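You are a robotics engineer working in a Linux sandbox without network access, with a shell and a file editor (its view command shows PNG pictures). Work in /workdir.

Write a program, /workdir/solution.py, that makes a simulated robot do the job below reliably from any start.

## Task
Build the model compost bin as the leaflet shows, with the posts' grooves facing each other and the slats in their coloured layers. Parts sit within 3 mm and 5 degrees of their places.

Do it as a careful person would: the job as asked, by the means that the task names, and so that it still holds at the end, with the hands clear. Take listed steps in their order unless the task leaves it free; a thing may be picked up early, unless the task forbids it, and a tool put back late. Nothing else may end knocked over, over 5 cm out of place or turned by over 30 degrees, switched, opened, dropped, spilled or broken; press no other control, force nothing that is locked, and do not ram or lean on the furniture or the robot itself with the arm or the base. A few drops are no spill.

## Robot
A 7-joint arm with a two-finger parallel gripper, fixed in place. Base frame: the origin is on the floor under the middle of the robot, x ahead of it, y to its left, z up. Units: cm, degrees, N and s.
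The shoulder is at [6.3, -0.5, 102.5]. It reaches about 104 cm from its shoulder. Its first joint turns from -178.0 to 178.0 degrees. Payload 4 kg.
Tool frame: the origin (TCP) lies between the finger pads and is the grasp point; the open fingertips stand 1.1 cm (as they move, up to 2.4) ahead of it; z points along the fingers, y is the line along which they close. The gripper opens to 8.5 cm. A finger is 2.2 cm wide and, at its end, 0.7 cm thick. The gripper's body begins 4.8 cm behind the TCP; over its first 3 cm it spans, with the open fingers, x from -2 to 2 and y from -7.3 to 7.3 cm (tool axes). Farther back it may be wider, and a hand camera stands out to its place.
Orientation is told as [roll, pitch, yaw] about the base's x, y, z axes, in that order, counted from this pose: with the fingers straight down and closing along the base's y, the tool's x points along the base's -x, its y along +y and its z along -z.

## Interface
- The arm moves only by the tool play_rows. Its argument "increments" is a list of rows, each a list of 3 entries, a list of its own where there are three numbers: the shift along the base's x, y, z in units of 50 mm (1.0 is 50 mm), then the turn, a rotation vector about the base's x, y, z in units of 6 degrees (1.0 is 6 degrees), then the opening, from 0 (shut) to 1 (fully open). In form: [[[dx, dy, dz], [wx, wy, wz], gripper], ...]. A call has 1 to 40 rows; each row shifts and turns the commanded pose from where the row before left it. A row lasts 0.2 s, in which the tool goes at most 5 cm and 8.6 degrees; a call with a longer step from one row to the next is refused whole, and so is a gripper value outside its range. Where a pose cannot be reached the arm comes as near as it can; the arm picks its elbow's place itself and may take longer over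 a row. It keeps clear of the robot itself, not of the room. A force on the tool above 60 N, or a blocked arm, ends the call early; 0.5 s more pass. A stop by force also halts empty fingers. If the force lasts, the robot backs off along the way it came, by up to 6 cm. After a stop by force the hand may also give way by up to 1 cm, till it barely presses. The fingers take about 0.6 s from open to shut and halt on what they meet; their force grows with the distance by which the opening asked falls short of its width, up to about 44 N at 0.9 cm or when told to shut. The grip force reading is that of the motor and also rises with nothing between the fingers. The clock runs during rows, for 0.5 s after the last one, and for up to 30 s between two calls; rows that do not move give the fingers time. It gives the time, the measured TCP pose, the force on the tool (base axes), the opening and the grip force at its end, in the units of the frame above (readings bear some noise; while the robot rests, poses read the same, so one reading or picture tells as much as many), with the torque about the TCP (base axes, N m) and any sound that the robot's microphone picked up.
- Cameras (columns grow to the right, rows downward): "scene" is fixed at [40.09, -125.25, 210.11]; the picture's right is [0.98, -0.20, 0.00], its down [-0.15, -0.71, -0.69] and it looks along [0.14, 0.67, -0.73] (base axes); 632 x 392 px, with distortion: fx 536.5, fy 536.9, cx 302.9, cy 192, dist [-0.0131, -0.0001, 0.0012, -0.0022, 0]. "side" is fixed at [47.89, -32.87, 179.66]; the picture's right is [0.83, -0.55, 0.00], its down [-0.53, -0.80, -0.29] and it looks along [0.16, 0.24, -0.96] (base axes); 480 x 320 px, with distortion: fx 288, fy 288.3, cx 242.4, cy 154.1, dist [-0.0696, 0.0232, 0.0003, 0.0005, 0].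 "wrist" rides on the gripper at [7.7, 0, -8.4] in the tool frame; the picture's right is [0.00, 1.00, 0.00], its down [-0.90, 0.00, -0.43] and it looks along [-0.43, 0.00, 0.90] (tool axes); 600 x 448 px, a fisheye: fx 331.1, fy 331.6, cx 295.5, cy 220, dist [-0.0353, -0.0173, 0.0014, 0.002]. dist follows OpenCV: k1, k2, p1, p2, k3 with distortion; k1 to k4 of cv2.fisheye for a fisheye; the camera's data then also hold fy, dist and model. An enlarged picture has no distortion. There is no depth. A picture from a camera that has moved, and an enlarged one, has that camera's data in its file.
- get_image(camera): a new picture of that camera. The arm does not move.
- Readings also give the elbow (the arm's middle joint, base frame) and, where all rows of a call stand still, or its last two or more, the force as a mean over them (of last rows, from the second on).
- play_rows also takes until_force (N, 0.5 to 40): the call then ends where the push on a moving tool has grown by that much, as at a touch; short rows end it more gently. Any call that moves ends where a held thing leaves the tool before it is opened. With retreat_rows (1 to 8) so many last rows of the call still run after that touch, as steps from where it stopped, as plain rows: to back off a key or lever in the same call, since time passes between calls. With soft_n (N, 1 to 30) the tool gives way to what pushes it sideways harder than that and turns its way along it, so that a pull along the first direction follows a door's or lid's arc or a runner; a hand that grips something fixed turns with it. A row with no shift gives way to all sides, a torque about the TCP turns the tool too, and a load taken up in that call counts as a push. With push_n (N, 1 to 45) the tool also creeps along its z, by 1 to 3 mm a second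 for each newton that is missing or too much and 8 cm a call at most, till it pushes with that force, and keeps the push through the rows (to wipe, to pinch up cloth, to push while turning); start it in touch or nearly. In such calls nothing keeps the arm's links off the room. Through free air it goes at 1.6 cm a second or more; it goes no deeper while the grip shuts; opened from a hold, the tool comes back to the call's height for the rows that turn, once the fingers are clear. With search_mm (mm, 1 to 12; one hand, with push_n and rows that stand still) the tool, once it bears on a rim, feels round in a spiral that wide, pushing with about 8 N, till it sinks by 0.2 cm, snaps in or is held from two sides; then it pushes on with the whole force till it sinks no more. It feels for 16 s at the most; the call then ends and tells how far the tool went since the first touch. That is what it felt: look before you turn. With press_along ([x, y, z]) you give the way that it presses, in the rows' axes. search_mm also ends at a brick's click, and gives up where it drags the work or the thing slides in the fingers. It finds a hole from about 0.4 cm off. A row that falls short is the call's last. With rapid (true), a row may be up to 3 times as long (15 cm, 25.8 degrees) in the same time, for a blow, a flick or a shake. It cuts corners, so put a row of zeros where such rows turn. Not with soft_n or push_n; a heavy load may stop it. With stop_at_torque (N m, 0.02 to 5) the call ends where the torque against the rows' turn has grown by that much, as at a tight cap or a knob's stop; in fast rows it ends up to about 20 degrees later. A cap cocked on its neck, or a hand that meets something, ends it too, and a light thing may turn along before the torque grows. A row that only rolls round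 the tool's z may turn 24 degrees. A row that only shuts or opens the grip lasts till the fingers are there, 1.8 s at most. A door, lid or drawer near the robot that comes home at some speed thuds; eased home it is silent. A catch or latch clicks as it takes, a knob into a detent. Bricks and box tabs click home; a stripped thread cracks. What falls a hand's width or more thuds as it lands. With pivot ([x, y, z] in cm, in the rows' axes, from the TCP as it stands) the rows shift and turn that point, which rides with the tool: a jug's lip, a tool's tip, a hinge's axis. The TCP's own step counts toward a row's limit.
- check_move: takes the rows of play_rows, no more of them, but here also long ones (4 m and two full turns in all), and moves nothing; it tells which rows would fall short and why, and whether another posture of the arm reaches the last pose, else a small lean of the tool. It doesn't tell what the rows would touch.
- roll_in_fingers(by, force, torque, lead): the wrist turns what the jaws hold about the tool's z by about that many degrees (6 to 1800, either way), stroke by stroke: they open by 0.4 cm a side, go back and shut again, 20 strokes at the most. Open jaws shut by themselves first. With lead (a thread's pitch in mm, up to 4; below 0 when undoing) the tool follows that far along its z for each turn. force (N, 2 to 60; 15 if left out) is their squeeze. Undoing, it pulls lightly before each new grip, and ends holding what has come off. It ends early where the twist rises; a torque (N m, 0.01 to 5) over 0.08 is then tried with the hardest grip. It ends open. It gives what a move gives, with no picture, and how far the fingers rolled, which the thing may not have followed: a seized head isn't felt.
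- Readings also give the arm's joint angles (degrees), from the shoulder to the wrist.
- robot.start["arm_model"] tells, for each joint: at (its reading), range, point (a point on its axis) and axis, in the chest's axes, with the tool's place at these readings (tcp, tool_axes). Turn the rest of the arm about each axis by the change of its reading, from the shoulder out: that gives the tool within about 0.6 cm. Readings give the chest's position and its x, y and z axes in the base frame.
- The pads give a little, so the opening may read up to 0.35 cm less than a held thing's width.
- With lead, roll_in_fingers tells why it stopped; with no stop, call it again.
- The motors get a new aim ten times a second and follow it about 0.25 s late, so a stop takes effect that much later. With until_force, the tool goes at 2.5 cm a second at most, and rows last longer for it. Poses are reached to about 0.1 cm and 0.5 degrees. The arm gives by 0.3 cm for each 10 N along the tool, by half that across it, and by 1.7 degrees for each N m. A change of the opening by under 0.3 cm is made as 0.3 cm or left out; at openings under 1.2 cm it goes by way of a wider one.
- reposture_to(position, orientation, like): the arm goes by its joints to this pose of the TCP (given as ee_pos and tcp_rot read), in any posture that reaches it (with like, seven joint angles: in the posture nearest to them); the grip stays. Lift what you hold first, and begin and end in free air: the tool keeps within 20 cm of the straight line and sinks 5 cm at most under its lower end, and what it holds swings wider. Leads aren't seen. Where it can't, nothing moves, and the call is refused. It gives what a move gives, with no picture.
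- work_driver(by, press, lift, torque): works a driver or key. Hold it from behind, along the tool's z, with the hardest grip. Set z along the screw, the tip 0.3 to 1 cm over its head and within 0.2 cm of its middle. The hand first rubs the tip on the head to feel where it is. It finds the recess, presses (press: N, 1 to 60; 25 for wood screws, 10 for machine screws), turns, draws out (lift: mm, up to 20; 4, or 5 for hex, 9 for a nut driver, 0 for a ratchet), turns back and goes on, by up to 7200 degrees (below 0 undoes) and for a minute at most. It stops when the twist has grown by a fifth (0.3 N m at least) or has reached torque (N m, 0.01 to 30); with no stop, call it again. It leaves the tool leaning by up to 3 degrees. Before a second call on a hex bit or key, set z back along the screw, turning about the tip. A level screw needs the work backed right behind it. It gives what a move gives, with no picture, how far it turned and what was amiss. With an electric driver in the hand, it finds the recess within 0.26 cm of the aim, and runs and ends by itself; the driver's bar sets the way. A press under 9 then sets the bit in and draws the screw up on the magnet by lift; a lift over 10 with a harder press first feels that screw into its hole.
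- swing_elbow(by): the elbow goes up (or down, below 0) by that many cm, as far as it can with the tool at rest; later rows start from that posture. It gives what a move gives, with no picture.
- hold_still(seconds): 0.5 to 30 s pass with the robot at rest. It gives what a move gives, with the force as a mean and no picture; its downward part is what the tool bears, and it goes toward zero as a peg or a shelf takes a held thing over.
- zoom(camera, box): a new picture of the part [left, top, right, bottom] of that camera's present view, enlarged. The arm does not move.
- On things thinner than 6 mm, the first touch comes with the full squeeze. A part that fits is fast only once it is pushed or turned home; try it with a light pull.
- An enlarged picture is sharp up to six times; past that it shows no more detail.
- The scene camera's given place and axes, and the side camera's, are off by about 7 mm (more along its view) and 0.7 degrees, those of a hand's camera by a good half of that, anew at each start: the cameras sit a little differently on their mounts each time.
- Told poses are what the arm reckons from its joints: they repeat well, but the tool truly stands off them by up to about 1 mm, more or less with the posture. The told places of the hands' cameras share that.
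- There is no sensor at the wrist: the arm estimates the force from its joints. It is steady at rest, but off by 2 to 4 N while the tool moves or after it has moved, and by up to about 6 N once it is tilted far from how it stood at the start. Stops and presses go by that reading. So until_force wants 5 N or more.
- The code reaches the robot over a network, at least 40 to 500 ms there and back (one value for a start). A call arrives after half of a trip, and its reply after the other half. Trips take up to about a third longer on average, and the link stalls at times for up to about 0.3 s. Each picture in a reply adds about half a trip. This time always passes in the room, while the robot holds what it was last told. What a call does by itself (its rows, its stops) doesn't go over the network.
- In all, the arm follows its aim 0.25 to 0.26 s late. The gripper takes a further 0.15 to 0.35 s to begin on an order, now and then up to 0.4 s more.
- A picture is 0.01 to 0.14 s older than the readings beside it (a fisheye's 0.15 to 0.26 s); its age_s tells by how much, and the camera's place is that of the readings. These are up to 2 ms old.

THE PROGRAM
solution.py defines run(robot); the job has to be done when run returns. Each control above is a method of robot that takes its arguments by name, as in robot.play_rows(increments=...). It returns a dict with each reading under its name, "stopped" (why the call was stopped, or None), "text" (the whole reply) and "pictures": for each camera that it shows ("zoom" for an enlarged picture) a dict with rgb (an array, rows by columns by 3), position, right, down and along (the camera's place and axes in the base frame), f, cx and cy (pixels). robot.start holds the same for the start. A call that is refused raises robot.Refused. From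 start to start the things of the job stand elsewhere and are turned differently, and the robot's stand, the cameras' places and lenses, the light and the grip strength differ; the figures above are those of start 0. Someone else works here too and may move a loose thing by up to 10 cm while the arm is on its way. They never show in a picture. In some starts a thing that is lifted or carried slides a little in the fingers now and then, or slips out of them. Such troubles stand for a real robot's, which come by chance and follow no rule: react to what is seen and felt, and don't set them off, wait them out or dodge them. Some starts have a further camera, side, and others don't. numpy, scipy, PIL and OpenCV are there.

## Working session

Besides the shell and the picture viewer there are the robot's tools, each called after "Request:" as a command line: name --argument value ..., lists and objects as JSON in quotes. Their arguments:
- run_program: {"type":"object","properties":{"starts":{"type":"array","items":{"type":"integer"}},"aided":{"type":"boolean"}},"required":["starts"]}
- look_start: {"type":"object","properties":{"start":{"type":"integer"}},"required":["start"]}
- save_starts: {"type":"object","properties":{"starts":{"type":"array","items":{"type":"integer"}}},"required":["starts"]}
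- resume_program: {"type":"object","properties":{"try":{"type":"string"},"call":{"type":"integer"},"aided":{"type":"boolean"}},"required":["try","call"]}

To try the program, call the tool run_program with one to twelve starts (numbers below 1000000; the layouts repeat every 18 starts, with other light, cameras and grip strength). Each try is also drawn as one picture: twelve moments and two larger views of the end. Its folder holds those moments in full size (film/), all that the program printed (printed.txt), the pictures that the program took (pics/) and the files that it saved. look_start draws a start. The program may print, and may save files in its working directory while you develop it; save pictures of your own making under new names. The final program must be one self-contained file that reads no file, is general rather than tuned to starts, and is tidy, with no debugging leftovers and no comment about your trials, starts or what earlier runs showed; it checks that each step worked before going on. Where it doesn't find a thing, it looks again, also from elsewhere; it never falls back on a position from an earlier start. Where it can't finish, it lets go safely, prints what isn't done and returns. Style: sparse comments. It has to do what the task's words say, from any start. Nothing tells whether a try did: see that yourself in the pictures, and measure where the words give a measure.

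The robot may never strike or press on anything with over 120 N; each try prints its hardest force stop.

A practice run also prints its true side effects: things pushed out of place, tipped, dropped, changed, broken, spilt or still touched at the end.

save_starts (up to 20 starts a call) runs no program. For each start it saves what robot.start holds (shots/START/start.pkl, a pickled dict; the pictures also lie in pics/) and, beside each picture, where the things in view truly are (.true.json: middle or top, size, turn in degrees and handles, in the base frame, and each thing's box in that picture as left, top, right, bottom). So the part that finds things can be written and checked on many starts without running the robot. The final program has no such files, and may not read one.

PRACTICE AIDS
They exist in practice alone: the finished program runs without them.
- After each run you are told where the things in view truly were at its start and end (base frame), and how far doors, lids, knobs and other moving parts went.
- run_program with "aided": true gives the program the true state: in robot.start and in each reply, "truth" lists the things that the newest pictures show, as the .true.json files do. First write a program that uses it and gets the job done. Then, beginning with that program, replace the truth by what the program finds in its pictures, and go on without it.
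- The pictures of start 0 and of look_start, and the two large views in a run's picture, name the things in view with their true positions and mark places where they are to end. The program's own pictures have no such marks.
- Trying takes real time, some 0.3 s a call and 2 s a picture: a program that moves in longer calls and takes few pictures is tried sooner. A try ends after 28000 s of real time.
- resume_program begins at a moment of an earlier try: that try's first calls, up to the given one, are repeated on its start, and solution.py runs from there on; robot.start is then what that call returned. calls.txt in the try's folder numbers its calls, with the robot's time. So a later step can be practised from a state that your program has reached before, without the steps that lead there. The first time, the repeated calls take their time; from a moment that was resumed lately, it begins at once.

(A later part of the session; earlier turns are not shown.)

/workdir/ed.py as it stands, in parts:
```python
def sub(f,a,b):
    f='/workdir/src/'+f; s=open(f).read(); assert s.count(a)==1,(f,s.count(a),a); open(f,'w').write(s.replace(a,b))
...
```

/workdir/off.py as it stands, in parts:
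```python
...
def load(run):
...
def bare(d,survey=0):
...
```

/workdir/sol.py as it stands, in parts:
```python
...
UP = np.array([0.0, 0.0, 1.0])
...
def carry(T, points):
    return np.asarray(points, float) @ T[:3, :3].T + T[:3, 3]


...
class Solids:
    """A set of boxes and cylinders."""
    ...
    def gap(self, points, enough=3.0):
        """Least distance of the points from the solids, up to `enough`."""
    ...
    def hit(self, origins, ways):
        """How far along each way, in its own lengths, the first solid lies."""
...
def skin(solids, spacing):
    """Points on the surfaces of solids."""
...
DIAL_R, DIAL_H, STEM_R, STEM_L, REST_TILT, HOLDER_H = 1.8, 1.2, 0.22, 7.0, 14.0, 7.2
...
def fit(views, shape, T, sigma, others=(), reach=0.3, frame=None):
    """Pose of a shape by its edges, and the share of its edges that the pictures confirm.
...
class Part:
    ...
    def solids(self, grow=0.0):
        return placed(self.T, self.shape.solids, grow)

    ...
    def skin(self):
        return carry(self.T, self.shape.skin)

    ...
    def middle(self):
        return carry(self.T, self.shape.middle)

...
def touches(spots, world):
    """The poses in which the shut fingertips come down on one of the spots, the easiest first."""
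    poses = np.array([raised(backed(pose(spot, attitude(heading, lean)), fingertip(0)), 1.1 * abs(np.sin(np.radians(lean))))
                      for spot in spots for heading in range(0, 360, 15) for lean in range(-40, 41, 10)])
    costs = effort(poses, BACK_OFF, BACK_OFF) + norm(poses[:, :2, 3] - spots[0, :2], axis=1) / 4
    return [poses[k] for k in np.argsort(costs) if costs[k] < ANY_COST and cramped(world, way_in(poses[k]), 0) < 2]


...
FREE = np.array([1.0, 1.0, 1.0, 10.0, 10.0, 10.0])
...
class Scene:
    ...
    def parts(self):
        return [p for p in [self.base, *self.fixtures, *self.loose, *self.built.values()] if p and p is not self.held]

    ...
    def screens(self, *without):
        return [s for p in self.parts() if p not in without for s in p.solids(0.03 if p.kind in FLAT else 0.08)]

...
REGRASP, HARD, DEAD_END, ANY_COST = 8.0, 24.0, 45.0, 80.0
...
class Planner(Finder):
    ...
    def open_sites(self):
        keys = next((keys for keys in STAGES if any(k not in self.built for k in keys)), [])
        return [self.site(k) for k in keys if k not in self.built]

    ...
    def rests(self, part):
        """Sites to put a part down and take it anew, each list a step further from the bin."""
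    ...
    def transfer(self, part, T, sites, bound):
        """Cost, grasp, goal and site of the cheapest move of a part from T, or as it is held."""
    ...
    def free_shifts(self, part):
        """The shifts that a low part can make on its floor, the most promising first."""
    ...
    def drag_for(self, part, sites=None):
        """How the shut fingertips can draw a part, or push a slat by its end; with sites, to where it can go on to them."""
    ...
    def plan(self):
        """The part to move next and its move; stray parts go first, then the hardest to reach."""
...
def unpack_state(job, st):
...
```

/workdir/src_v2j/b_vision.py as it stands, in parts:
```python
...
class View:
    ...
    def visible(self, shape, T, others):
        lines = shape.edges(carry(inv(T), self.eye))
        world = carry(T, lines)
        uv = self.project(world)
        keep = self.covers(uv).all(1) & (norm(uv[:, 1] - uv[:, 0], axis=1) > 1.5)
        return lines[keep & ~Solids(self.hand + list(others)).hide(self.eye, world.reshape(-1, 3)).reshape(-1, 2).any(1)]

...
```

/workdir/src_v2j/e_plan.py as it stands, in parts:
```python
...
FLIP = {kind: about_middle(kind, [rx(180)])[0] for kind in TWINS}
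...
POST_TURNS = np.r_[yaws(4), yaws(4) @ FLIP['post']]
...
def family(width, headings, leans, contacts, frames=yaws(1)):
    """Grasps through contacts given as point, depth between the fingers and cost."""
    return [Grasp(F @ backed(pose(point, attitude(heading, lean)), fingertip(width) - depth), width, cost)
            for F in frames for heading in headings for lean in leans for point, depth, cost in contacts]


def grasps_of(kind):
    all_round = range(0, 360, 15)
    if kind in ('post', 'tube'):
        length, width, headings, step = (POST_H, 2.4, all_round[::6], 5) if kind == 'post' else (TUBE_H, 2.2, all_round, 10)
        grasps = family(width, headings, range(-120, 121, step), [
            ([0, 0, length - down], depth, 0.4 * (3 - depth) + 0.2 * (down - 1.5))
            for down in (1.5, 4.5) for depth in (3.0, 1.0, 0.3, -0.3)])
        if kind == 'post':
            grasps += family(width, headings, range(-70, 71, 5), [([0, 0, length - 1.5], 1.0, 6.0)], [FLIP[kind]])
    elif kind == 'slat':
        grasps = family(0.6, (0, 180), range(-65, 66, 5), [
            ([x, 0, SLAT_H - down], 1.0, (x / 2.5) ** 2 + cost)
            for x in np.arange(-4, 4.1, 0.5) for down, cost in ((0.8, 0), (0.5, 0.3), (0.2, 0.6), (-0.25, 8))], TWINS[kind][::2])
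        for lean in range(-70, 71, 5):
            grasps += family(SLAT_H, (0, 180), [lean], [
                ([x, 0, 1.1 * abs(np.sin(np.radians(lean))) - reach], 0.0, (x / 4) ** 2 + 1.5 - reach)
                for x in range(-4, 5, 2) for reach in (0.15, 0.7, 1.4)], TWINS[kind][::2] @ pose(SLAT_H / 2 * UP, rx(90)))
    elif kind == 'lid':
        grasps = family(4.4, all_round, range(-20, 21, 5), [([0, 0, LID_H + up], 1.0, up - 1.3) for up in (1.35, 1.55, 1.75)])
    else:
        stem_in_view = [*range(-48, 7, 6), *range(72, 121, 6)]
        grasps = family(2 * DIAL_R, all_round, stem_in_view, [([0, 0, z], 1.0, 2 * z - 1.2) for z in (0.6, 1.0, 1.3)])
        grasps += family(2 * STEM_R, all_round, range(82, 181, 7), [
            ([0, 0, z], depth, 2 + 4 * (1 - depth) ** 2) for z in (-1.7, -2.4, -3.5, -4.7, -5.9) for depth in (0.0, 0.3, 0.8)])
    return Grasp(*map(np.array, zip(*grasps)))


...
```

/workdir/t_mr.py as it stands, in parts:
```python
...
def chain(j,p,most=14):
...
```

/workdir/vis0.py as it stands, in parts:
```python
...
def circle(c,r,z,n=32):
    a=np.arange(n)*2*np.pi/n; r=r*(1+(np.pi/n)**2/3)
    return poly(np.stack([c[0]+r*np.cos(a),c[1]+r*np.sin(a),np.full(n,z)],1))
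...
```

View /workdir/runs/044_start211/film.png

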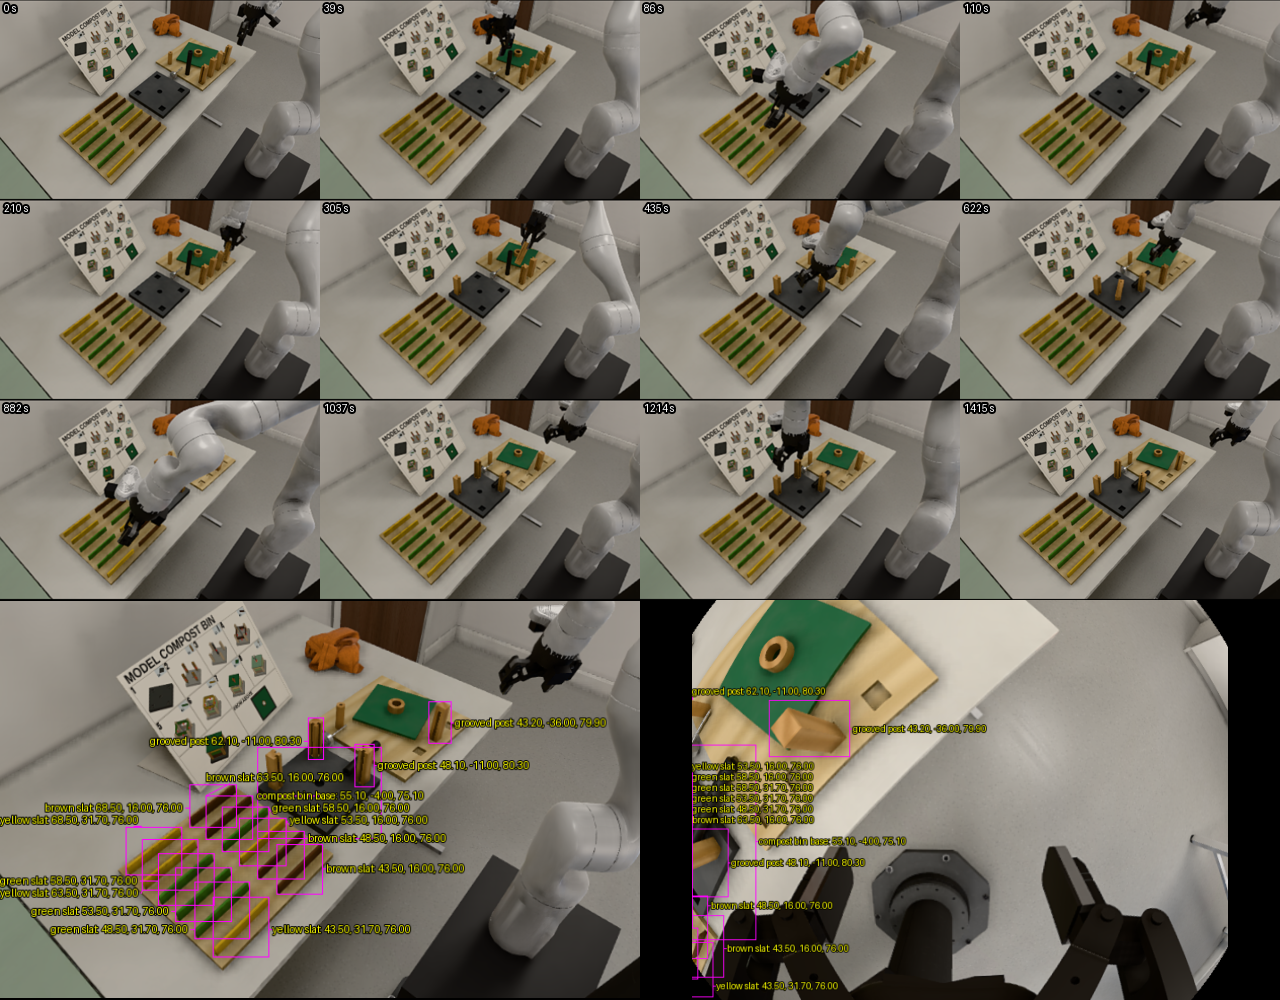

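```bash
cd /workdir && sed -n 378,470p runs/044_start211/log.txt | grep -v "colour" | cut -c1-170; cat > t_211.py <<'EOF'
from off import *
sol.log=print
d=load('044_start211'); print(sorted(d['states']))
for call in (284,343,401):
    j=bare(d,[]); k=max(c for c in d['states'] if c<=call); unpack_state(j,d['states'][k]); j.arm.width=8.5
    print(k,[(p.name,p.middle.round(1),p.T[:3,2].round(1)) for p in j.loose if p.kind!='slat'])
    p=next(p for p in j.loose if p.kind=='post')
    sites=j.open_sites()
    levels=[sites]
    for level in j.rests(p):
        out=[]
        for rest in level:
            onward=DEAD_END
            for later in levels: onward=(j.transfer(p,rest.settled(),later,onward) or [onward])[0]
            m=j.transfer(p,p.T,[rest],ANY_COST)
            out.append((carry(rest.goal(),p.shape.middle)[:2].round(0).tolist(),round(onward),m and round(m[0])))
        print(len(level),out); levels.append(level)
EOF
python t_211.py
```

```text
== rest z90 [57.86 -8.87] post [ 58.01 -23.11  76.84] z85 cost 16.3 leans 0 5 w 2.4 [ 2.08 -0.    6.78] t 526.8 real 712 call 220
   elbow [-6.9, 42.9, 32.7, 67.0, -21.8, 76.1, -103.3]
  [027] refit post share 0.93 shot 56 [ 53.67 -26.52  76.38] -141.8 moved [-0.02  0.05 -0.02  0.02 -0.03 -0.02]
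  closed 2.41 21.4 [0.9 1.4 2.5] [ 0.07 -0.02  0.1  -0.12  0.05  0.44]
  lifted 2.41 [ 1.4 -0.9 -0.4] [0.1, 0.11, 0.12] [ 0.06 -0.02  0.07 -0.12  0.05  0.44]
   carry 16 heights 4.0 5.1 17.0
     tight 0.81 loose 0.86 [0.01 0.   0.03 0.   0.29 0.3 ]
  [028] grip post share 0.86 shot 57 [57.86 -8.91 80.58] 150.7 moved [0.01 0.   0.03 0.   0.29 0.3 ]
    h -0.25 [ 0.09 -0.01  0.37  0.13 -0.19  0.42] [-0.6  1.2  6.2] [0.02, 0.05, 0.16]
  lowered to 0.00 (0, 0)
   lump post [55.08 -4.06 81.78] shots 57 61 (array([55.19, -4.12, 78.53]), array([-0.51,  0.86,  0.01]))
  [029] examine post share 0.78 shot 61 [52.37  0.68 77.44] 30.6 moved [  -5.67    9.59    0.03 -108.78  -64.2   127.84]
   keep post 0.78 gap -0.07 [55.2  -4.1  77.43] [0.86 0.51 0.01] [ 0.51 -0.86 -0.  ] 
== rest z0 [ 42.96 -42.81] post [55.2  -4.1  77.43] z90 cost 15.4 leans -40 50 w 2.4 [0.   2.06 8.33] t 608.9 real 776 call 250
   off [ 0.05 -0.09  0.15] [ 0.17 -0.16  0.32] [-23.6, 55.9, -5.3, 49.0, -21.4, 106.3, -39.7]
  [030] refit post share 0.76 shot 62 [52.34  0.71 77.44] 30.6 moved [-0.03  0.03 -0.    0.08  0.11 -0.03]
  [031] refit post share 0.76 shot 63 [52.35  0.67 77.46] 30.6 moved [ 0.01 -0.04  0.02  0.07  0.18  0.04]
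  closed 2.41 21.8 [2.4 0.6 2.1] [ 0.05  0.03 -0.03  0.09 -0.27 -0.15]
  lifted 2.41 [ 1.6  1.5 -0.2] [-0.11, 0.4, 0.36] [ 0.02  0.02  0.04  0.09 -0.27 -0.15]
   carry 29 heights 4.2 4.6 7.0
   elbow [-101.4, 52.9, -50.7, 105.2, -30.4, 16.0, 97.4]
  [032] refit socket share 0.50 shot 64 [ 42.9  -42.82  75.25] -3.1 moved [-0.06 -0.01  0.    0.    0.   -0.34]
  [033] refit socket share 0.82 shot 64 [ 42.87 -42.83  75.25] -4.1 moved [-0.09 -0.02  0.    0.    0.   -1.27]
     tight 0.79 loose 0.79 [-0.11  0.02  0.15 -0.72  0.22  0.02]
  [034] grip post share 0.79 shot 65 [ 47.01 -43.    80.04] 86.6 moved [-0.1   0.02  0.14 -0.72  0.24  0.02]
   settled 0 0.010
    h -0.25 [-0.    0.04  0.07  0.07 -0.04  0.03] [-1.3  3.1  2.5] [-0.08, -0.11, -0.24]
  lowered to -0.19 (0, 0)
   elbow [-7.1, 22.7, 31.8, 107.8, -12.8, 33.1, -5.0]
   lump post [ 42.87 -42.83  80.78] shots 65 69 (array([ 42.91, -42.85,  80.89]), array([-0.01,  0.03,  1.  ]))
  [035] examine post share 0.86 shot 69 [ 42.87 -42.78  85.41] 175.7 moved [   0.03    0.04   11.11 -117.4   136.11   -0.21]
   keep post 0.86 gap -0.56 [ 42.87 -42.79  79.86] [-1.    0.07 -0.  ] [-0. -0. -1.] 
== rest z180 [ 43.32 -36.04] post [ 42.87 -42.79  79.86] z180 cost 59.0 leans 0 0 w 2.4 [ 0.   -0.    0.11] t 687.8 real 846 call 284
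[68, 98, 139, 183, 220, 250, 284, 317, 343, 401, 458, 519, 577, 634]
284 [('lid', array([ 56.6, -38. ,  76.8]), array([-0., -0.,  1.])), ('tube', array([ 52.9, -22.9,  81.7]), array([-0.,  0.,  1.])), ('post', array([ 44.1, -22.4,  80. ]), array([-0., -0.,  1.])), ('thermometer', array([ 57.3, -20.5,  75.9]), array([ 0.,  1., -0.])), ('post', array([ 42.9, -42.8,  79.9]), array([-0., -0., -1.]))]
12 [([43.0, -36.0], 0, 0), ([43.0, -36.0], 0, 0), ([43.0, -36.0], 0, 0), ([43.0, -36.0], 0, 0), ([44.0, -29.0], 0, 0), ([44.0, -29.0], 0, 0), ([44.0, -29.0], 0, 0), ([44.0, -29.0], 0, 0), ([44.0, -22.0], 0, 0), ([44.0, -22.0], 0, 0), ([44.0, -22.0], 0, 0), ([44.0, -22.0], 0, 0)]
48 [([51.0, -2.0], 7, None), ([51.0, -2.0], 10, None), ([51.0, -2.0], 10, None), ([51.0, -2.0], 10, 9), ([51.0, -0.0], 7, None), ([51.0, -0.0], 45, None), ([51.0, -0.0], 45, None), ([51.0, -0.0], 45, None), ([51.0, -0.0], 7, None), ([51.0, -0.0], 9, 7), ([51.0, -0.0], 9, 7), ([51.0, -0.0], 9, 7), ([55.0, -2.0], 6, None), ([55.0, -2.0], 6, 6), ([55.0, -2.0], 6, 7), ([55.0, -2.0], 6, 7), ([55.0, -4.0], 6, None), ([55.0, -4.0], 6, 7), ([55.0, -4.0], 6, 8), ([55.0, -4.0], 6, 6), ([55.0, -4.0], 9, None), ([55.0, -4.0], 45, None), ([55.0, -4.0], 45, None), ([55.0, -4.0], 45, None), ([51.0, -2.0], 45, None), ([51.0, -2.0], 45, None), ([51.0, -2.0], 45, None), ([51.0, -2.0], 45, None), ([51.0, -0.0], 9, None), ([51.0, -0.0], 45, None), ([51.0, -0.0], 45, None), ([51.0, -0.0], 45, None), ([51.0, -0.0], 7, None), ([51.0, -0.0], 45, None), ([51.0, -0.0], 45, None), ([51.0, -0.0], 45, None), ([55.0, -2.0], 7, None), ([55.0, -2.0], 45, None), ([55.0, -2.0], 45, None), ([55.0, -2.0], 45, None), ([55.0, -4.0], 6, None), ([55.0, -4.0], 6, 7), ([55.0, -4.0], 6, 9), ([55.0, -4.0], 6, 7), ([55.0, -4.0], 6, None), ([55.0, -4.0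], 6, 9), ([55.0, -4.0], 6, None), ([55.0, -4.0], 6, 7)]
343 [('lid', array([ 56.6, -38. ,  76.8]), array([-0., -0.,  1.])), ('tube', array([ 52.9, -22.9,  81.7]), array([-0.,  0.,  1.])), ('thermometer', array([ 57.3, -20.5,  75.9]), array([ 0.,  1., -0.])), ('post', array([ 43.3, -36. ,  79.8]), array([ 0., -0., -1.]))]
16 [([43.0, -36.0], 0, None), ([43.0, -36.0], 0, None), ([43.0, -36.0], 0, None), ([43.0, -36.0], 0, None), ([44.0, -29.0], 0, None), ([44.0, -29.0], 0, None), ([44.0, -29.0], 0, None), ([44.0, -29.0], 0, None), ([43.0, -43.0], 0, None), ([43.0, -43.0], 0, None), ([43.0, -43.0], 0, None), ([43.0, -43.0], 0, None), ([44.0, -22.0], 0, None), ([44.0, -22.0], 0, None), ([44.0, -22.0], 0, None), ([44.0, -22.0], 0, None)]
16 [([43.0, -36.0], 45, 6), ([43.0, -36.0], 45, 6), ([43.0, -36.0], 45, 6), ([43.0, -36.0], 45, 6), ([44.0, -29.0], 45, 6), ([44.0, -29.0], 45, 6), ([44.0, -29.0], 45, 6), ([44.0, -29.0], 45, 6), ([43.0, -43.0], 45, 6), ([43.0, -43.0], 45, 6), ([43.0, -43.0], 45, 6), ([43.0, -43.0], 45, 6), ([44.0, -22.0], 45, 6), ([44.0, -22.0], 45, 6), ([44.0, -22.0], 45, 6), ([44.0, -22.0], 45, 6)]
48 [([51.0, -2.0], 7, None), ([51.0, -2.0], 7, None), ([51.0, -2.0], 7, None), ([51.0, -2.0], 7, None), ([51.0, -0.0], 7, None), ([51.0, -0.0], 11, None), ([51.0, -0.0], 11, None), ([51.0, -0.0], 11, None), ([51.0, -0.0], 7, None), ([51.0, -0.0], 8, None), ([51.0, -0.0], 8, None), ([51.0, -0.0], 8, None), ([55.0, -2.0], 6, None), ([55.0, -2.0], 6, None), ([55.0, -2.0], 6, None), ([55.0, -2.0], 6, None), ([53.0, -2.0], 6, None), ([53.0, -2.0], 6, None), ([53.0, -2.0], 6, None), ([53.0, -2.0], 6, None), ([51.0, -2.0], 10, None), ([51.0, -2.0], 11, None), ([51.0, -2.0], 11, None), ([51.0, -2.0], 11, None), ([51.0, -2.0], 7, None), ([51.0, -2.0], 7, None), ([51.0,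 -2.0], 7, None), ([51.0, -2.0], 7, None), ([51.0, -0.0], 9, None), ([51.0, -0.0], 14, None), ([51.0, -0.0], 14, None), ([51.0, -0.0], 14, None), ([51.0, -0.0], 7, None), ([51.0, -0.0], 7, None), ([51.0, -0.0], 7, None), ([51.0, -0.0], 7, None), ([55.0, -2.0], 7, None), ([55.0, -2.0], 7, None), ([55.0, -2.0], 7, None), ([55.0, -2.0], 7, None), ([53.0, -2.0], 7, None), ([53.0, -2.0], 7, None), ([53.0, -2.0], 7, None), ([53.0, -2.0], 7, None), ([51.0, -2.0], 13, None), ([51.0, -2.0], 13, None), ([51.0, -2.0], 13, None), ([51.0, -2.0], 13, None)]
401 [('lid', array([ 56.6, -38. ,  76.8]), array([-0., -0.,  1.])), ('tube', array([ 52.9, -22.9,  81.7]), array([-0.,  0.,  1.])), ('thermometer', array([ 57.3, -20.5,  75.9]), array([ 0.,  1., -0.])), ('post', array([ 43.3, -36. ,  79.9]), array([ 0., -0., -1.]))]
16 [([43.0, -36.0], 0, None), ([43.0, -36.0], 0, None), ([43.0, -36.0], 0, None), ([43.0, -36.0], 0, None), ([44.0, -29.0], 0, None), ([44.0, -29.0], 0, None), ([44.0, -29.0], 0, None), ([44.0, -29.0], 0, None), ([43.0, -43.0], 0, None), ([43.0, -43.0], 0, None), ([43.0, -43.0], 0, None), ([43.0, -43.0], 0, None), ([44.0, -22.0], 0, None), ([44.0, -22.0], 0, None), ([44.0, -22.0], 0, None), ([44.0, -22.0], 0, None)]
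16 [([43.0, -36.0], 45, 6), ([43.0, -36.0], 45, 6), ([43.0, -36.0], 45, 6), ([43.0, -36.0], 45, 6), ([44.0, -29.0], 45, 6), ([44.0, -29.0], 45, 6), ([44.0, -29.0], 45, 6), ([44.0, -29.0], 45, 6), ([43.0, -43.0], 45, 6), ([43.0, -43.0], 45, 6), ([43.0, -43.0], 45, 6), ([43.0, -43.0], 45, 6), ([44.0, -22.0], 45, 6), ([44.0, -22.0], 45, 6), ([44.0, -22.0], 45, 6), ([44.0, -22.0], 45, 6)]
48 [([51.0, -2.0], 7, None), ([51.0, -2.0], 7, None), ([51.0, -2.0], 7, None), ([51.0, -2.0], 7, None), ([51.0, -0.0], 7, None), ([51.0, -0.0], 11, None), ([51.0, -0.0], 11, None), ([51.0, -0.0], 11, None), ([51.0, -0.0], 7, None), ([51.0, -0.0], 8, None), ([51.0, -0.0], 8, None), ([51.0, -0.0], 8, None), ([55.0, -2.0], 6, None), ([55.0, -2.0], 6, None), ([55.0, -2.0], 6, None), ([55.0, -2.0], 6, None), ([53.0, -2.0], 6, None), ([53.0, -2.0], 6, None), ([53.0, -2.0], 6, None), ([53.0, -2.0], 6, None), ([51.0, -2.0], 10, None), ([51.0, -2.0], 11, None), ([51.0, -2.0], 11, None), ([51.0, -2.0], 11, None), ([51.0, -2.0], 7, None), ([51.0, -2.0], 7, None), ([51.0, -2.0], 7, None), ([51.0, -2.0], 7, None), ([51.0, -0.0], 9, None), ([51.0, -0.0], 14, None), ([51.0, -0.0], 14, None), ([51.0, -0.0], 14, None), ([51.0, -0.0], 7, None), ([51.0, -0.0], 7, None), ([51.0, -0.0], 7, None), ([51.0, -0.0], 7, None), ([55.0, -2.0], 7, None), ([55.0, -2.0], 7, None), ([55.0, -2.0], 7, None), ([55.0, -2.0], 7, None), ([53.0, -2.0], 7, None), ([53.0, -2.0], 7, None), ([53.0, -2.0], 7, None), ([53.0, -2.0], 7, None), ([51.0, -2.0], 13, None), ([51.0, -2.0], 13, None), ([51.0, -2.0], 13, None), ([51.0, -2.0], 13, None)]
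```

```bash
cd /workdir && python - <<'EOF'
from ed import *
sub('e_plan.py', '''            grasps += family(width, headings, range(-70, 71, 5), [([0, 0, length - 1.5], 1.0, 6.0)], [FLIP[kind]])
''', '''            grasps += family(width, headings, range(-70, 71, 5), [
                ([0, 0, length - 1.5], depth, 6.4 - 0.4 * depth) for depth in (1.0, 0.3, -0.3)], [FLIP[kind]])
''')
EOF
python build.py --lib; cat > t_211b.py <<'EOF'
from t_mr import *
d=load('044_start211')
for call in (284,343):
    j=bare(d,[]); k=max(c for c in d['states'] if c<=call); unpack_state(j,d['states'][k]); j.arm.width=8.5
    p=next(p for p in j.loose if p.kind=='post' and p.T[2,2]<0); t=time.time()
    print(call,*chain(j,p,6),time.time()-t)
# the look at the lying post
j=bare(d,[]); unpack_state(j,d['states'][250]); j.arm.width=3.4
p=next(p for p in j.loose if p.kind=='post' and abs(p.T[2,2])<0.5); j.loose.remove(p)
views=[d['view'](k) for k in range(58,62)]
others=j.screens()
for S in POST_TURNS:
    T,share=fit(views,p.shape,p.T@S,FREE,others,0.4)
    print(T[:3,0].round(1),T[:3,1].round(1),T[:3,2].round(1),'%.3f'%share)
cv2.imwrite('view/t.png',np.hstack([cv2.resize(cv2.imread(d['files'][k]),(420,420)) for k in range(58,62)]))
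EOF
(timeout 200 python t_mr.py mc/c6_1798257464.pkl &) ; python t_211b.py
```

```text
2450 lines
mc/c6_1798257464.pkl thermometer [ 68.  -16.1  75.5] FAIL [] 4s
284 ok ['*z90_28', '*put7'] 6.006521940231323
343 ok ['*z90_27', '*put7'] 5.716639041900635
[0.9 0.5 0. ] [-0. -0.  1.] [ 0.5 -0.9 -0. ] 0.705
[-0. -0.  1.] [-0.9 -0.5 -0. ] [ 0.5 -0.9 -0. ] 0.752
[-0.9 -0.5 -0. ] [ 0.  0. -1.] [ 0.5 -0.9 -0. ] 0.706
[ 0.  0. -1.] [0.9 0.5 0. ] [ 0.5 -0.9 -0. ] 0.643
[0.9 0.5 0. ] [ 0.  0. -1.] [-0.5  0.9  0. ] 0.685
[-0. -0.  1.] [0.9 0.5 0. ] [-0.5  0.9  0. ] 0.751
[-0.9 -0.5 -0. ] [ 0. -0.  1.] [-0.5  0.9  0. ] 0.780
[ 0.  0. -1.] [-0.9 -0.5 -0. ] [-0.5  0.9  0. ] 0.717
```

View /workdir/view/t.png

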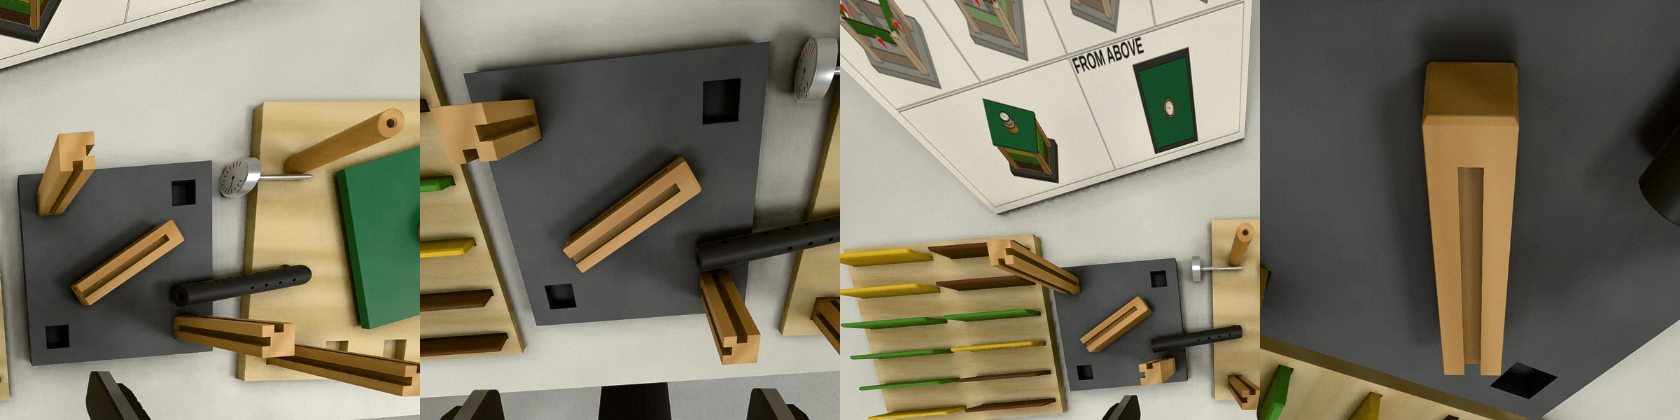

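```bash
cd /workdir && cat > t_211c.py <<'EOF'
from t_mr import *
d=load('044_start211')
j=bare(d,[]); unpack_state(j,d['states'][250]); j.arm.width=3.4
p=next(p for p in j.loose if p.kind=='post' and abs(p.T[2,2])<0.5); j.loose.remove(p)
views=[d['view'](k) for k in range(57,61)]
others=j.screens()
for S in POST_TURNS:
    T,share=fit(views,p.shape,p.T@S,FREE,others,0.4)
    print(T[:3,0].round(1),T[:3,1].round(1),T[:3,2].round(1),'%.3f'%share, [len(v.visible(p.shape,T,others)) for v in views])
EOF
python t_211c.py; grep -n "^def fit(" -A42 src/b_vision.py; grep -n "'post'" -B1 -A6 src/a_geom.py | head -70
```

```text
[0.9 0.5 0. ] [-0. -0.  1.] [ 0.5 -0.9 -0. ] 0.783 [63, 95, 90, 72]
[-0. -0.  1.] [-0.9 -0.5 -0. ] [ 0.5 -0.9 -0. ] 0.753 [84, 73, 71, 96]
[-0.9 -0.5 -0. ] [ 0.  0. -1.] [ 0.5 -0.9 -0. ] 0.705 [60, 51, 46, 70]
[ 0.  0. -1.] [0.9 0.5 0. ] [ 0.5 -0.9 -0. ] 0.736 [39, 70, 62, 45]
[0.9 0.5 0. ] [ 0.  0. -1.] [-0.5  0.9  0. ] 0.708 [39, 75, 66, 46]
[-0. -0.  1.] [0.9 0.5 0. ] [-0.5  0.9  0. ] 0.767 [64, 101, 91, 69]
[-0.9 -0.5 -0. ] [-0. -0.  1.] [-0.5  0.9  0. ] 0.751 [86, 79, 70, 90]
[ 0.  0. -1.] [-0.9 -0.5 -0. ] [-0.5  0.9  0. ] 0.686 [61, 54, 45, 66]
105:def fit(views, shape, T, sigma, others=(), reach=0.3, frame=None):
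106-    """Pose of a shape by its edges, and the share of its edges that the pictures confirm.
107-
108-    `sigma` is the spread of the guess T along and about the axes of `frame`."""
109-    frame = pose(carry(T, shape.middle)) if frame is None else frame
110-    rest, x, sigma = inv(frame) @ T, np.zeros(6), np.array(sigma, float)
111-    finest = 2.5 / max(v.scale(frame[:3, 3]) for v in views)
112-    for window in [max(finest, reach / 2 ** k) for k in range(5)]:
113-        T = nudged(frame, x) @ rest
114-        seen = [(v, lines) for v in views for lines in [v.visible(shape, T, others)] if len(lines)]
115-        if sum(len(lines) for _, lines in seen) < 8:
116-            return T, 0.0
117-        matches = [v.match(carry(T, lines), window) for v, lines in seen]
118-
119-        def residual(y):
120-            S = nudged(frame, y) @ rest
121-            return np.concatenate([v.misfit(carry(S, lines), m) for (v, lines), m in zip(seen, matches)])
122-
123-        x = descend(residual, x, sigma, np.concatenate([m[3] for m in matches]), window / 4)
124-    contrast = np.concatenate([m[2] for m in matches])
125-    close = np.abs(residual(x)) < np.concatenate([0.025 + 0.6 / v.scale(carry(T, l.mean(1))) for v, l in seen])
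126-    return nudged(frame, x) @ rest, float(np.mean(close & (contrast > 3.5)))
127-
128-
129-def scan(views, shape, guesses, span, step, others=(), keep=3, plane=np.eye(3)[:2]):
130-    """The best few poses among the guesses, each shifted over a grid in a plane, judged by edges."""
131-    ticks = np.arange(-round(span / step), round(span / step) + 1) * step
132-    shifts = np.array(list(itertools.product(ticks, ticks))) @ plane
133-    found = []
134-    for T in guesses:
135-        total, count = np.zeros(len(shifts)), 10
136-        for v in views:
137-            lines = carry(T, v.visible(shape, T, others))
138-            if not len(lines):
139-                continue
140-            lines = lines[::1 + len(lines) // 90]
141-            uv, middle = v.project(lines), lines.mean(1)
142-            ny, nx = (unit(uv[:, 1] - uv[:, 0]) * [-1, 1]).T
143-            tensor = v.sample(v.gradients(0.6 * step * v.scale(middle[0])), v.project(middle + shifts[:, None]))
144-            across = (tensor * np.stack([nx * nx, 2 * nx * ny, ny * ny], 1)).sum(2)
145-            energy = tensor[..., 0] + tensor[..., 2]
146-            total += ((2 * across - energy) / (energy + 60) * (energy / (energy + 1000) + 1) / 2).sum(1)
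147-            count += len(lines)
275-                  + [strokes(rectangle(1.25, 1.25, 0, PITCH * a, PITCH * b), 0.8) for a, b in CORNERS]),
276:    'post': Shape([block((-1.2, 1.2), (-1.2, 1.2), (0, POST_H))], post_edges()),
277-    'tube': Shape([rod(1.1, (0, TUBE_H))], [ring(1.1, 0), ring(1.1, TUBE_H), ring(0.55, TUBE_H, 12)]),
278-    'slat': Plank(12.7, 0.6, SLAT_H, 0.15),
279-    'lid': Shape([block((-8.7, 8.7), (-8.7, 8.7), (0, LID_H)), rod(2.2, (-LID_FOOT, LID_H + COLLAR_H))],
280-                 [strokes(rectangle(8.7, 8.7, z), 1.2) for z in (0, LID_H)]
281-                 + [ring(2.2, LID_H + 0.02), ring(2.2, LID_H + COLLAR_H), ring(1.2, LID_H + COLLAR_H)]),
282-    'thermometer': Shape([rod(DIAL_R, (0, DIAL_H)), rod(STEM_R, (0.6 - STEM_L, 0))],
```

```bash
cd /workdir && cat > t_mf.py <<'EOF'
from off import *
import sys
for f in sys.argv[1:]:
    r,k,T,name=pickle.load(open(f,'rb'))
    d=load(r); j=bare(d,[]); unpack_state(j,d['states'][k]); j.arm.width=8.5
    p,m=j.plan(); p.T=T
    print(r,k,p.middle,'head',T[:3,3],'tip',carry(T,[0,0,-STEM_L]))
    img=np.full((700,700,3),255,np.uint8)
    for q in j.parts():
        for x,y,z in q.skin: cv2.circle(img,(int(350-(y-p.middle[1])*14),int(350-(x-p.middle[0])*14)),1,(0,0,255) if q is p else (int(255*min(1,(z-74)/10)),90,0),-1)
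    cv2.imwrite('view/t.png',img)
    world=j.world(p); print('gap',world.gap(p.skin+0.3*UP),np.ptp(p.skin[:,2]))
    sh=j.free_shifts(p); print(len(sh),np.round(sh[:12],1))
    tops=carry(p.T, [[0, 0, DIAL_H / 2]]); tops = tops + np.outer(5 - Solids(p.solids()).hit(tops + 5 * UP, -UP), UP)
    print('draws',len(touches(tops,world)))
    print(j.drag_for(p))
EOF
python t_mf.py mc/c6_1798257464.pkl
```

```text
039_start128 564 [ 67.97 -16.14  75.52] head [ 66.13 -17.74  76.43] tip [ 71.07 -13.41  74.01]
gap 0.09281918607853963 4.515514947896051
0 []
draws 30
None
```

View /workdir/view/t.png

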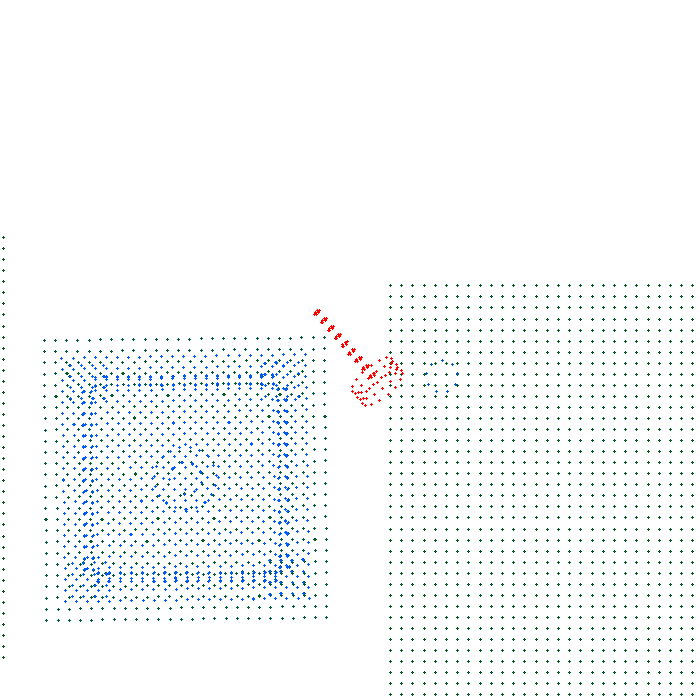

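```bash
cd /workdir && ls && diff -r src src_v2j | head -100; grep -n "ptp(points" -r src
```

```text
__pycache__
an.sh
ba.py
ba2.py
build.py
cal.pkl
col.py
data.py
devlib.py
dump.py
e1.py
e10.py
e2.py
e3.py
e4.py
e5.py
e6.py
e7.py
e8.py
e9.py
ed.py
ends.py
ev.pkl
exp1.py
final_v2f.py
final_v2g.py
final_v2h.py
final_v2i.py
final_v2j.py
fm.py
grips.pkl
gs.py
lint.py
loc_cases.pkl
mc
mc1.txt
mc2.txt
mc3.txt
mc4.txt
mc5.txt
mc6.txt
mont.py
montage.py
o1.txt
o2.txt
off.py
pics
runs
sh.py
shots
slatgrips.pkl
sol.py
sol_before.py
sol_mc.py
solution.py
src
src_v1
src_v2a
src_v2b
src_v2c
src_v2d
src_v2e
src_v2f
src_v2g
src_v2h
src_v2i
src_v2j
st_end.py
st_slip.py
start0
summ.py
t1.py
t2.py
t3.py
t4.py
t5.py
t6.py
t66.py
t7.py
t8.py
t9.py
t_110.py
t_122.py
t_200.py
t_211.py
t_211b.py
t_211c.py
t_a.py
t_a2.py
t_a3.py
t_amb.py
t_b.py
t_board.py
t_cal.py
t_cs.py
t_det.py
t_ds.py
t_ev.py
t_ev2.py
t_ex.py
t_ex2.py
t_exp.py
t_fl.py
t_ft.py
t_gr.py
t_gr2.py
t_gr3.py
t_gr4.py
t_gr5.py
t_gr6.py
t_lat.py
t_loc.py
t_loc2.py
t_loc3.py
t_lv.py
t_lv2.py
t_mc.py
t_mc2.py
t_mc3.py
t_mf.py
t_mr.py
t_oe.py
t_ortho.py
t_plan.py
t_s.py
t_slip.py
t_slot.py
t_st.py
t_sw.py
t_sw2.py
t_tab.py
t_th.py
t_th2.py
t_tint.py
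t_tip0.py
t_tip1.py
t_tip2.py
t_tip3.py
t_tip4.py
t_tip5.py
t_w.py
t_w2.py
tints.pkl
view
vis0.py
diff -r src/e_plan.py src_v2j/e_plan.py
74,75c74
<             grasps += family(width, headings, range(-70, 71, 5), [
<                 ([0, 0, length - 1.5], depth, 6.4 - 0.4 * depth) for depth in (1.0, 0.3, -0.3)], [FLIP[kind]])
---
>             grasps += family(width, headings, range(-70, 71, 5), [([0, 0, length - 1.5], 1.0, 6.0)], [FLIP[kind]])
diff -r src/g_job.py src_v2j/g_job.py
21c21
<         return self.goal() @ TWINS[kind]
---
>         return self.goal() @ (yaws(4) if kind == 'post' and not self.key else TWINS[kind])
118d117
<         turns = yaws(4 if part.kind == 'post' else 1)
121c120
<             yield [recess(r.kind, r.T, SLOT_DEPTH, None, S) for r in empty[:4] for S in turns]
---
>             yield [recess(r.kind, r.T, SLOT_DEPTH) for r in empty[:4]]
125c124
<                 yield [recess(r.kind, r.T, SLOT_DEPTH, None, on_end @ S, HARD * again) for r in empty for S in turns]
---
>                 yield [recess(r.kind, r.T, SLOT_DEPTH, None, on_end, HARD * again) for r in empty]
130c129
<                 sites += [Site(lambda T=T @ S: T) for S in turns]
---
>                 sites.append(Site(lambda T=T: T))
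src/g_job.py:196:        if least < -0.3 or np.ptp(points[:, 2]) > 4:
```

```bash
cd /workdir && sed -n 100,260p src/g_job.py
```

```text
        """The part's pose with these axes on the roomiest free place, if there is any."""
        holes = [s for r in self.recesses() for s in r.solids(0.6)] if part.kind == 'thermometer' else []
        things, T, found = Solids(self.things(part) + holes), resting(part.shape, axes), []
        for flat in self.flats()[part.kind not in ('post', 'tube'):]:
            for step in itertools.product(np.linspace(-0.8, 0.8, 9), np.linspace(-0.8, 0.8, 9), [0]):
                place = carry(flat.T, step * flat.shape.solids[0][1])
                points = carry(shifted(T, place), part.shape.skin)
                room = things.gap(points, 8.0) if over(flat, points, -0.2).all() else 0
                if room > 1.0:
                    found.append((self.hazard(place) + strain(pose(place + 5 * UP, attitude(0))) - room / 2, place))
        return shifted(T, min(found, key=lambda f: f[0])[1]) if found else None

    def empty_recesses(self, part):
        things = Solids(self.things(part))
        return [r for r in self.recesses() if r.kind == RECESSES[part.kind] and things.gap(r.skin + UP) > 0.8]

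    def rests(self, part):
        """Sites to put a part down and take it anew, each list a step further from the bin."""
        turns = yaws(4 if part.kind == 'post' else 1)
        if part.kind in RECESSES:
            empty = sorted(self.empty_recesses(part), key=lambda r: abs(reach_of(r) - 52))
            yield [recess(r.kind, r.T, SLOT_DEPTH, None, S) for r in empty[:4] for S in turns]
            if part.kind == 'slat' or part.T[2, 2] < -0.9:
                on_end = resting(part.shape, ry(-90) if part.kind == 'slat' else rx(180))
                again = abs(part.T[2, 0]) > 0.9 and part is not self.held
                yield [recess(r.kind, r.T, SLOT_DEPTH, None, on_end @ S, HARD * again) for r in empty for S in turns]
        sites = []
        for heading in range(0, {'slat': 180, 'lid': 90}.get(part.kind, 360), 30):
            T = self.room_for(part, rz(heading) @ LYING[part.kind])
            if T is not None:
                sites += [Site(lambda T=T @ S: T) for S in turns]
                if part.kind == 'thermometer' and part.T[2, 2] < -0.5:
                    rim = -DIAL_R * T[2, :3] * [1, 1, 0]
                    tip_up = T @ pose(rim, ry(REST_TILT + 10)) @ pose(-rim)
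                    tip_up = raised(tip_up, carry(T, part.shape.skin)[:, 2].min() - carry(tip_up, part.shape.skin)[:, 2].min())
                    sites.append(Site(lambda T=tip_up: T, settled=lambda T=T: T))
        yield sites

    def clearance(self, part, T):
        """How far a part must rise from T to come free."""
        world, points = self.world(part), carry(T, part.shape.skin)
        return next((h for h in np.arange(LIFT[part.kind], 12, 0.5) if world.gap(points + h * UP) > 0.1), LIFT[part.kind])

    def transfer(self, part, T, sites, bound):
        """Cost, grasp, goal and site of the cheapest move of a part from T, or as it is held."""
        options = [(goal, site) for site in sites if site.cost < bound for goal in site.goals(part.kind)]
        if not options:
            return None
        world, grasps = self.world(part), GRASPS[part.kind]
        if T is None:
            grasps, lift, around = Grasp(inv(self.grip)[None], [self.arm.width], np.zeros(1)), 0, None
        else:
            lift, around = self.clearance(part, T), world.plus(placed(T, part.shape.solids))
            for failed in self.failed_grasps:
                unlike = norm((T @ grasps.G - failed) * [3, 3, 3, 0.5], axis=(1, 2))
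                grasps = grasps._replace(cost=grasps.cost + 6 * np.exp(-unlike ** 2))
        best = best_transfer(T, lift, grasps, [goal for goal, _ in options], [site.cost for _, site in options],
                             sites[0].depth, around, world, bound)
        return best and (*best[:2], *options[best[2]])

    def journey(self, part, T, sites, direct=True):
        """The first move of the cheapest way to one of the sites, with as many rests as it takes."""
        levels = [sites]
        best = self.transfer(part, T, sites, ANY_COST) if direct else None
        rests = self.rests(part)
        while not best or best[0] > REGRASP * len(levels):
            level = next(rests, None)
            if level is None:
                break
            for rest in level:
                onward = DEAD_END
                for later in levels:
                    onward = (self.transfer(part, rest.settled(), later, onward) or [onward])[0]
                rest.cost += REGRASP + onward
            levels.append(level)
            best = self.transfer(part, T, level, best[0] if best else ANY_COST) or best
        return best

    def make_room(self, stuck):
        """A move that takes a slat away from a part that the hand cannot get at, or frees a near slot for a parked one."""
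        def distance(thing):
            return reach_of(thing) if stuck.parked else Solids(thing.solids()).gap(stuck.skin, 30.0)

        slats = [p for p in self.loose if p.kind == 'slat' and p.upright and p is not stuck and (stuck.parked or distance(p) < 9)]
        for slat in sorted(slats, key=distance):
            sites = [recess(r.kind, r.T, SLOT_DEPTH, cost=40 / distance(r))
                     for r in self.empty_recesses(slat) if distance(r) > distance(slat) + 3]
            move = self.transfer(slat, handled(slat), sites, ANY_COST)
            if move:
                return slat, move
        return None

    def free_shifts(self, part):
        """The shifts that a low part can make on its floor, the most promising first."""
        world, points, found = self.world(part), part.skin + 0.3 * UP, []
        things, least = Solids(self.things(part)), min(0.1, world.gap(points) - 0.05)
        if least < -0.3 or np.ptp(points[:, 2]) > 4:
            return []
        for way in unit(ring(1, 0, 18)[:, 0]) @ rz(bearing(part.T[:3, 0])).T:
            for length in range(1, 15):
                shift = length * way
                if (world.gap(points + shift) < least or self.floor(part.middle + shift + way) != self.floor(part.middle)
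                        or way[0] < 0 and (points + shift)[:, 0].min() < self.front()):
                    break
                if length % 2 == 0:
                    room = things.gap(points + shift, 7.0) + things.gap(part.middle[None] + shift, 9.0)
                    found.append((length / 3 - room + self.hazard(part.middle + shift) / 5, shift))
        return [shift for _, shift in sorted(found, key=lambda f: f[0])]

    def drag_for(self, part, sites=None):
        """How the shut fingertips can draw a part, or push a slat by its end; with sites, to where it can go on to them."""
        world, tries = self.world(part), 10
        tops = carry(part.T, [[0, 0, DIAL_H / 2]]) if part.kind == 'thermometer' else part.middle[None]
        pushes = []
        if part.kind == 'slat':
            tops = tops + np.outer([0, -2, 2, -4, 4], part.T[:3, 0])
            pushes = [(-end * part.T[:3, 0], touches(carry(part.T, [[8.1 * end, 0, z] for z in (1.6, 0.7, 2.5)]), self.world()))
                      for end in (1, -1)]
        tops = tops + np.outer(5 - Solids(part.solids()).hit(tops + 5 * UP, -UP), UP)
        draws = touches(tops, world) if part.kind != 'slat' or abs(part.T[2, 1]) > 0.995 else []
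        for shift in self.free_shifts(part):
            options = [Drag(T, shift, True) for T in draws] + [
                Drag(T, shift + 0.8 * way * [1, 1, 0], False) for way, poses in pushes if way @ unit(shift) > 0.95 for T in poses]
            tried = [d.on_top for place, d in self.drags if norm(place - part.middle) < 1 and unit(d.shift) @ unit(shift) > 0.9]
            drag = next((d for d in options if d.on_top not in tried for T in [shifted(d.at, d.shift)]
                         if strain(T) < 4 and cramped(world, line(d.at, T, raised(T, 4)), 0) < 2), None)
            if drag and (not sites or self.journey(part, shifted(part.T, 0.85 * shift), sites)):
                return drag
            tries -= bool(drag)
            if not tries:
                break
        return None

    def dig_out(self):
        """A move for a slat that has fallen into the bin, or for a built part that keeps the hand from it."""
        stray = next((p for p in self.loose if p.kind == 'slat' and over(self.base, p.middle, -4)), None)
        if not stray:
            return None
        rests, built = list(self.rests(stray)), self.built
        move = self.journey(stray, stray.T, rests[0])
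        if move:
            return stray, move
        self.built = {key: p for key, p in built.items() if key[0] == 'post'}
        moves = [self.transfer(stray, stray.T, sites, ANY_COST) for sites in rests]
        self.built = built
        for _, grasp, _, _ in sorted(filter(None, moves), key=lambda m: m[0]):
            hand = np.concatenate([carry(T, hand_skin(grasp.width + PLAY)) for T in way_in(stray.T @ grasp.G)])
            for key in (k for keys in STAGES[1:5] for k in keys if k in built and Solids(built[k].solids()).gap(hand) < 0.5):
                part = built[max(k for k in built if k[:2] == key[:2])]
                move = self.transfer(part, part.T, next(self.rests(part)), ANY_COST)
                if move:
                    return part, move
        return None

    def rescue(self):
        """A move that gets the thermometer out of a corner that the finished bin would close."""
        part = next((p for p in self.loose if p.kind == 'thermometer'), None)
        if not part or not self.rescues or any(key[0] == 'slat' for key in self.built):
            return None
        loose, built, rests = self.loose, self.built, next(self.rests(part))
        self.loose, self.built = [part], dict(built)
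```

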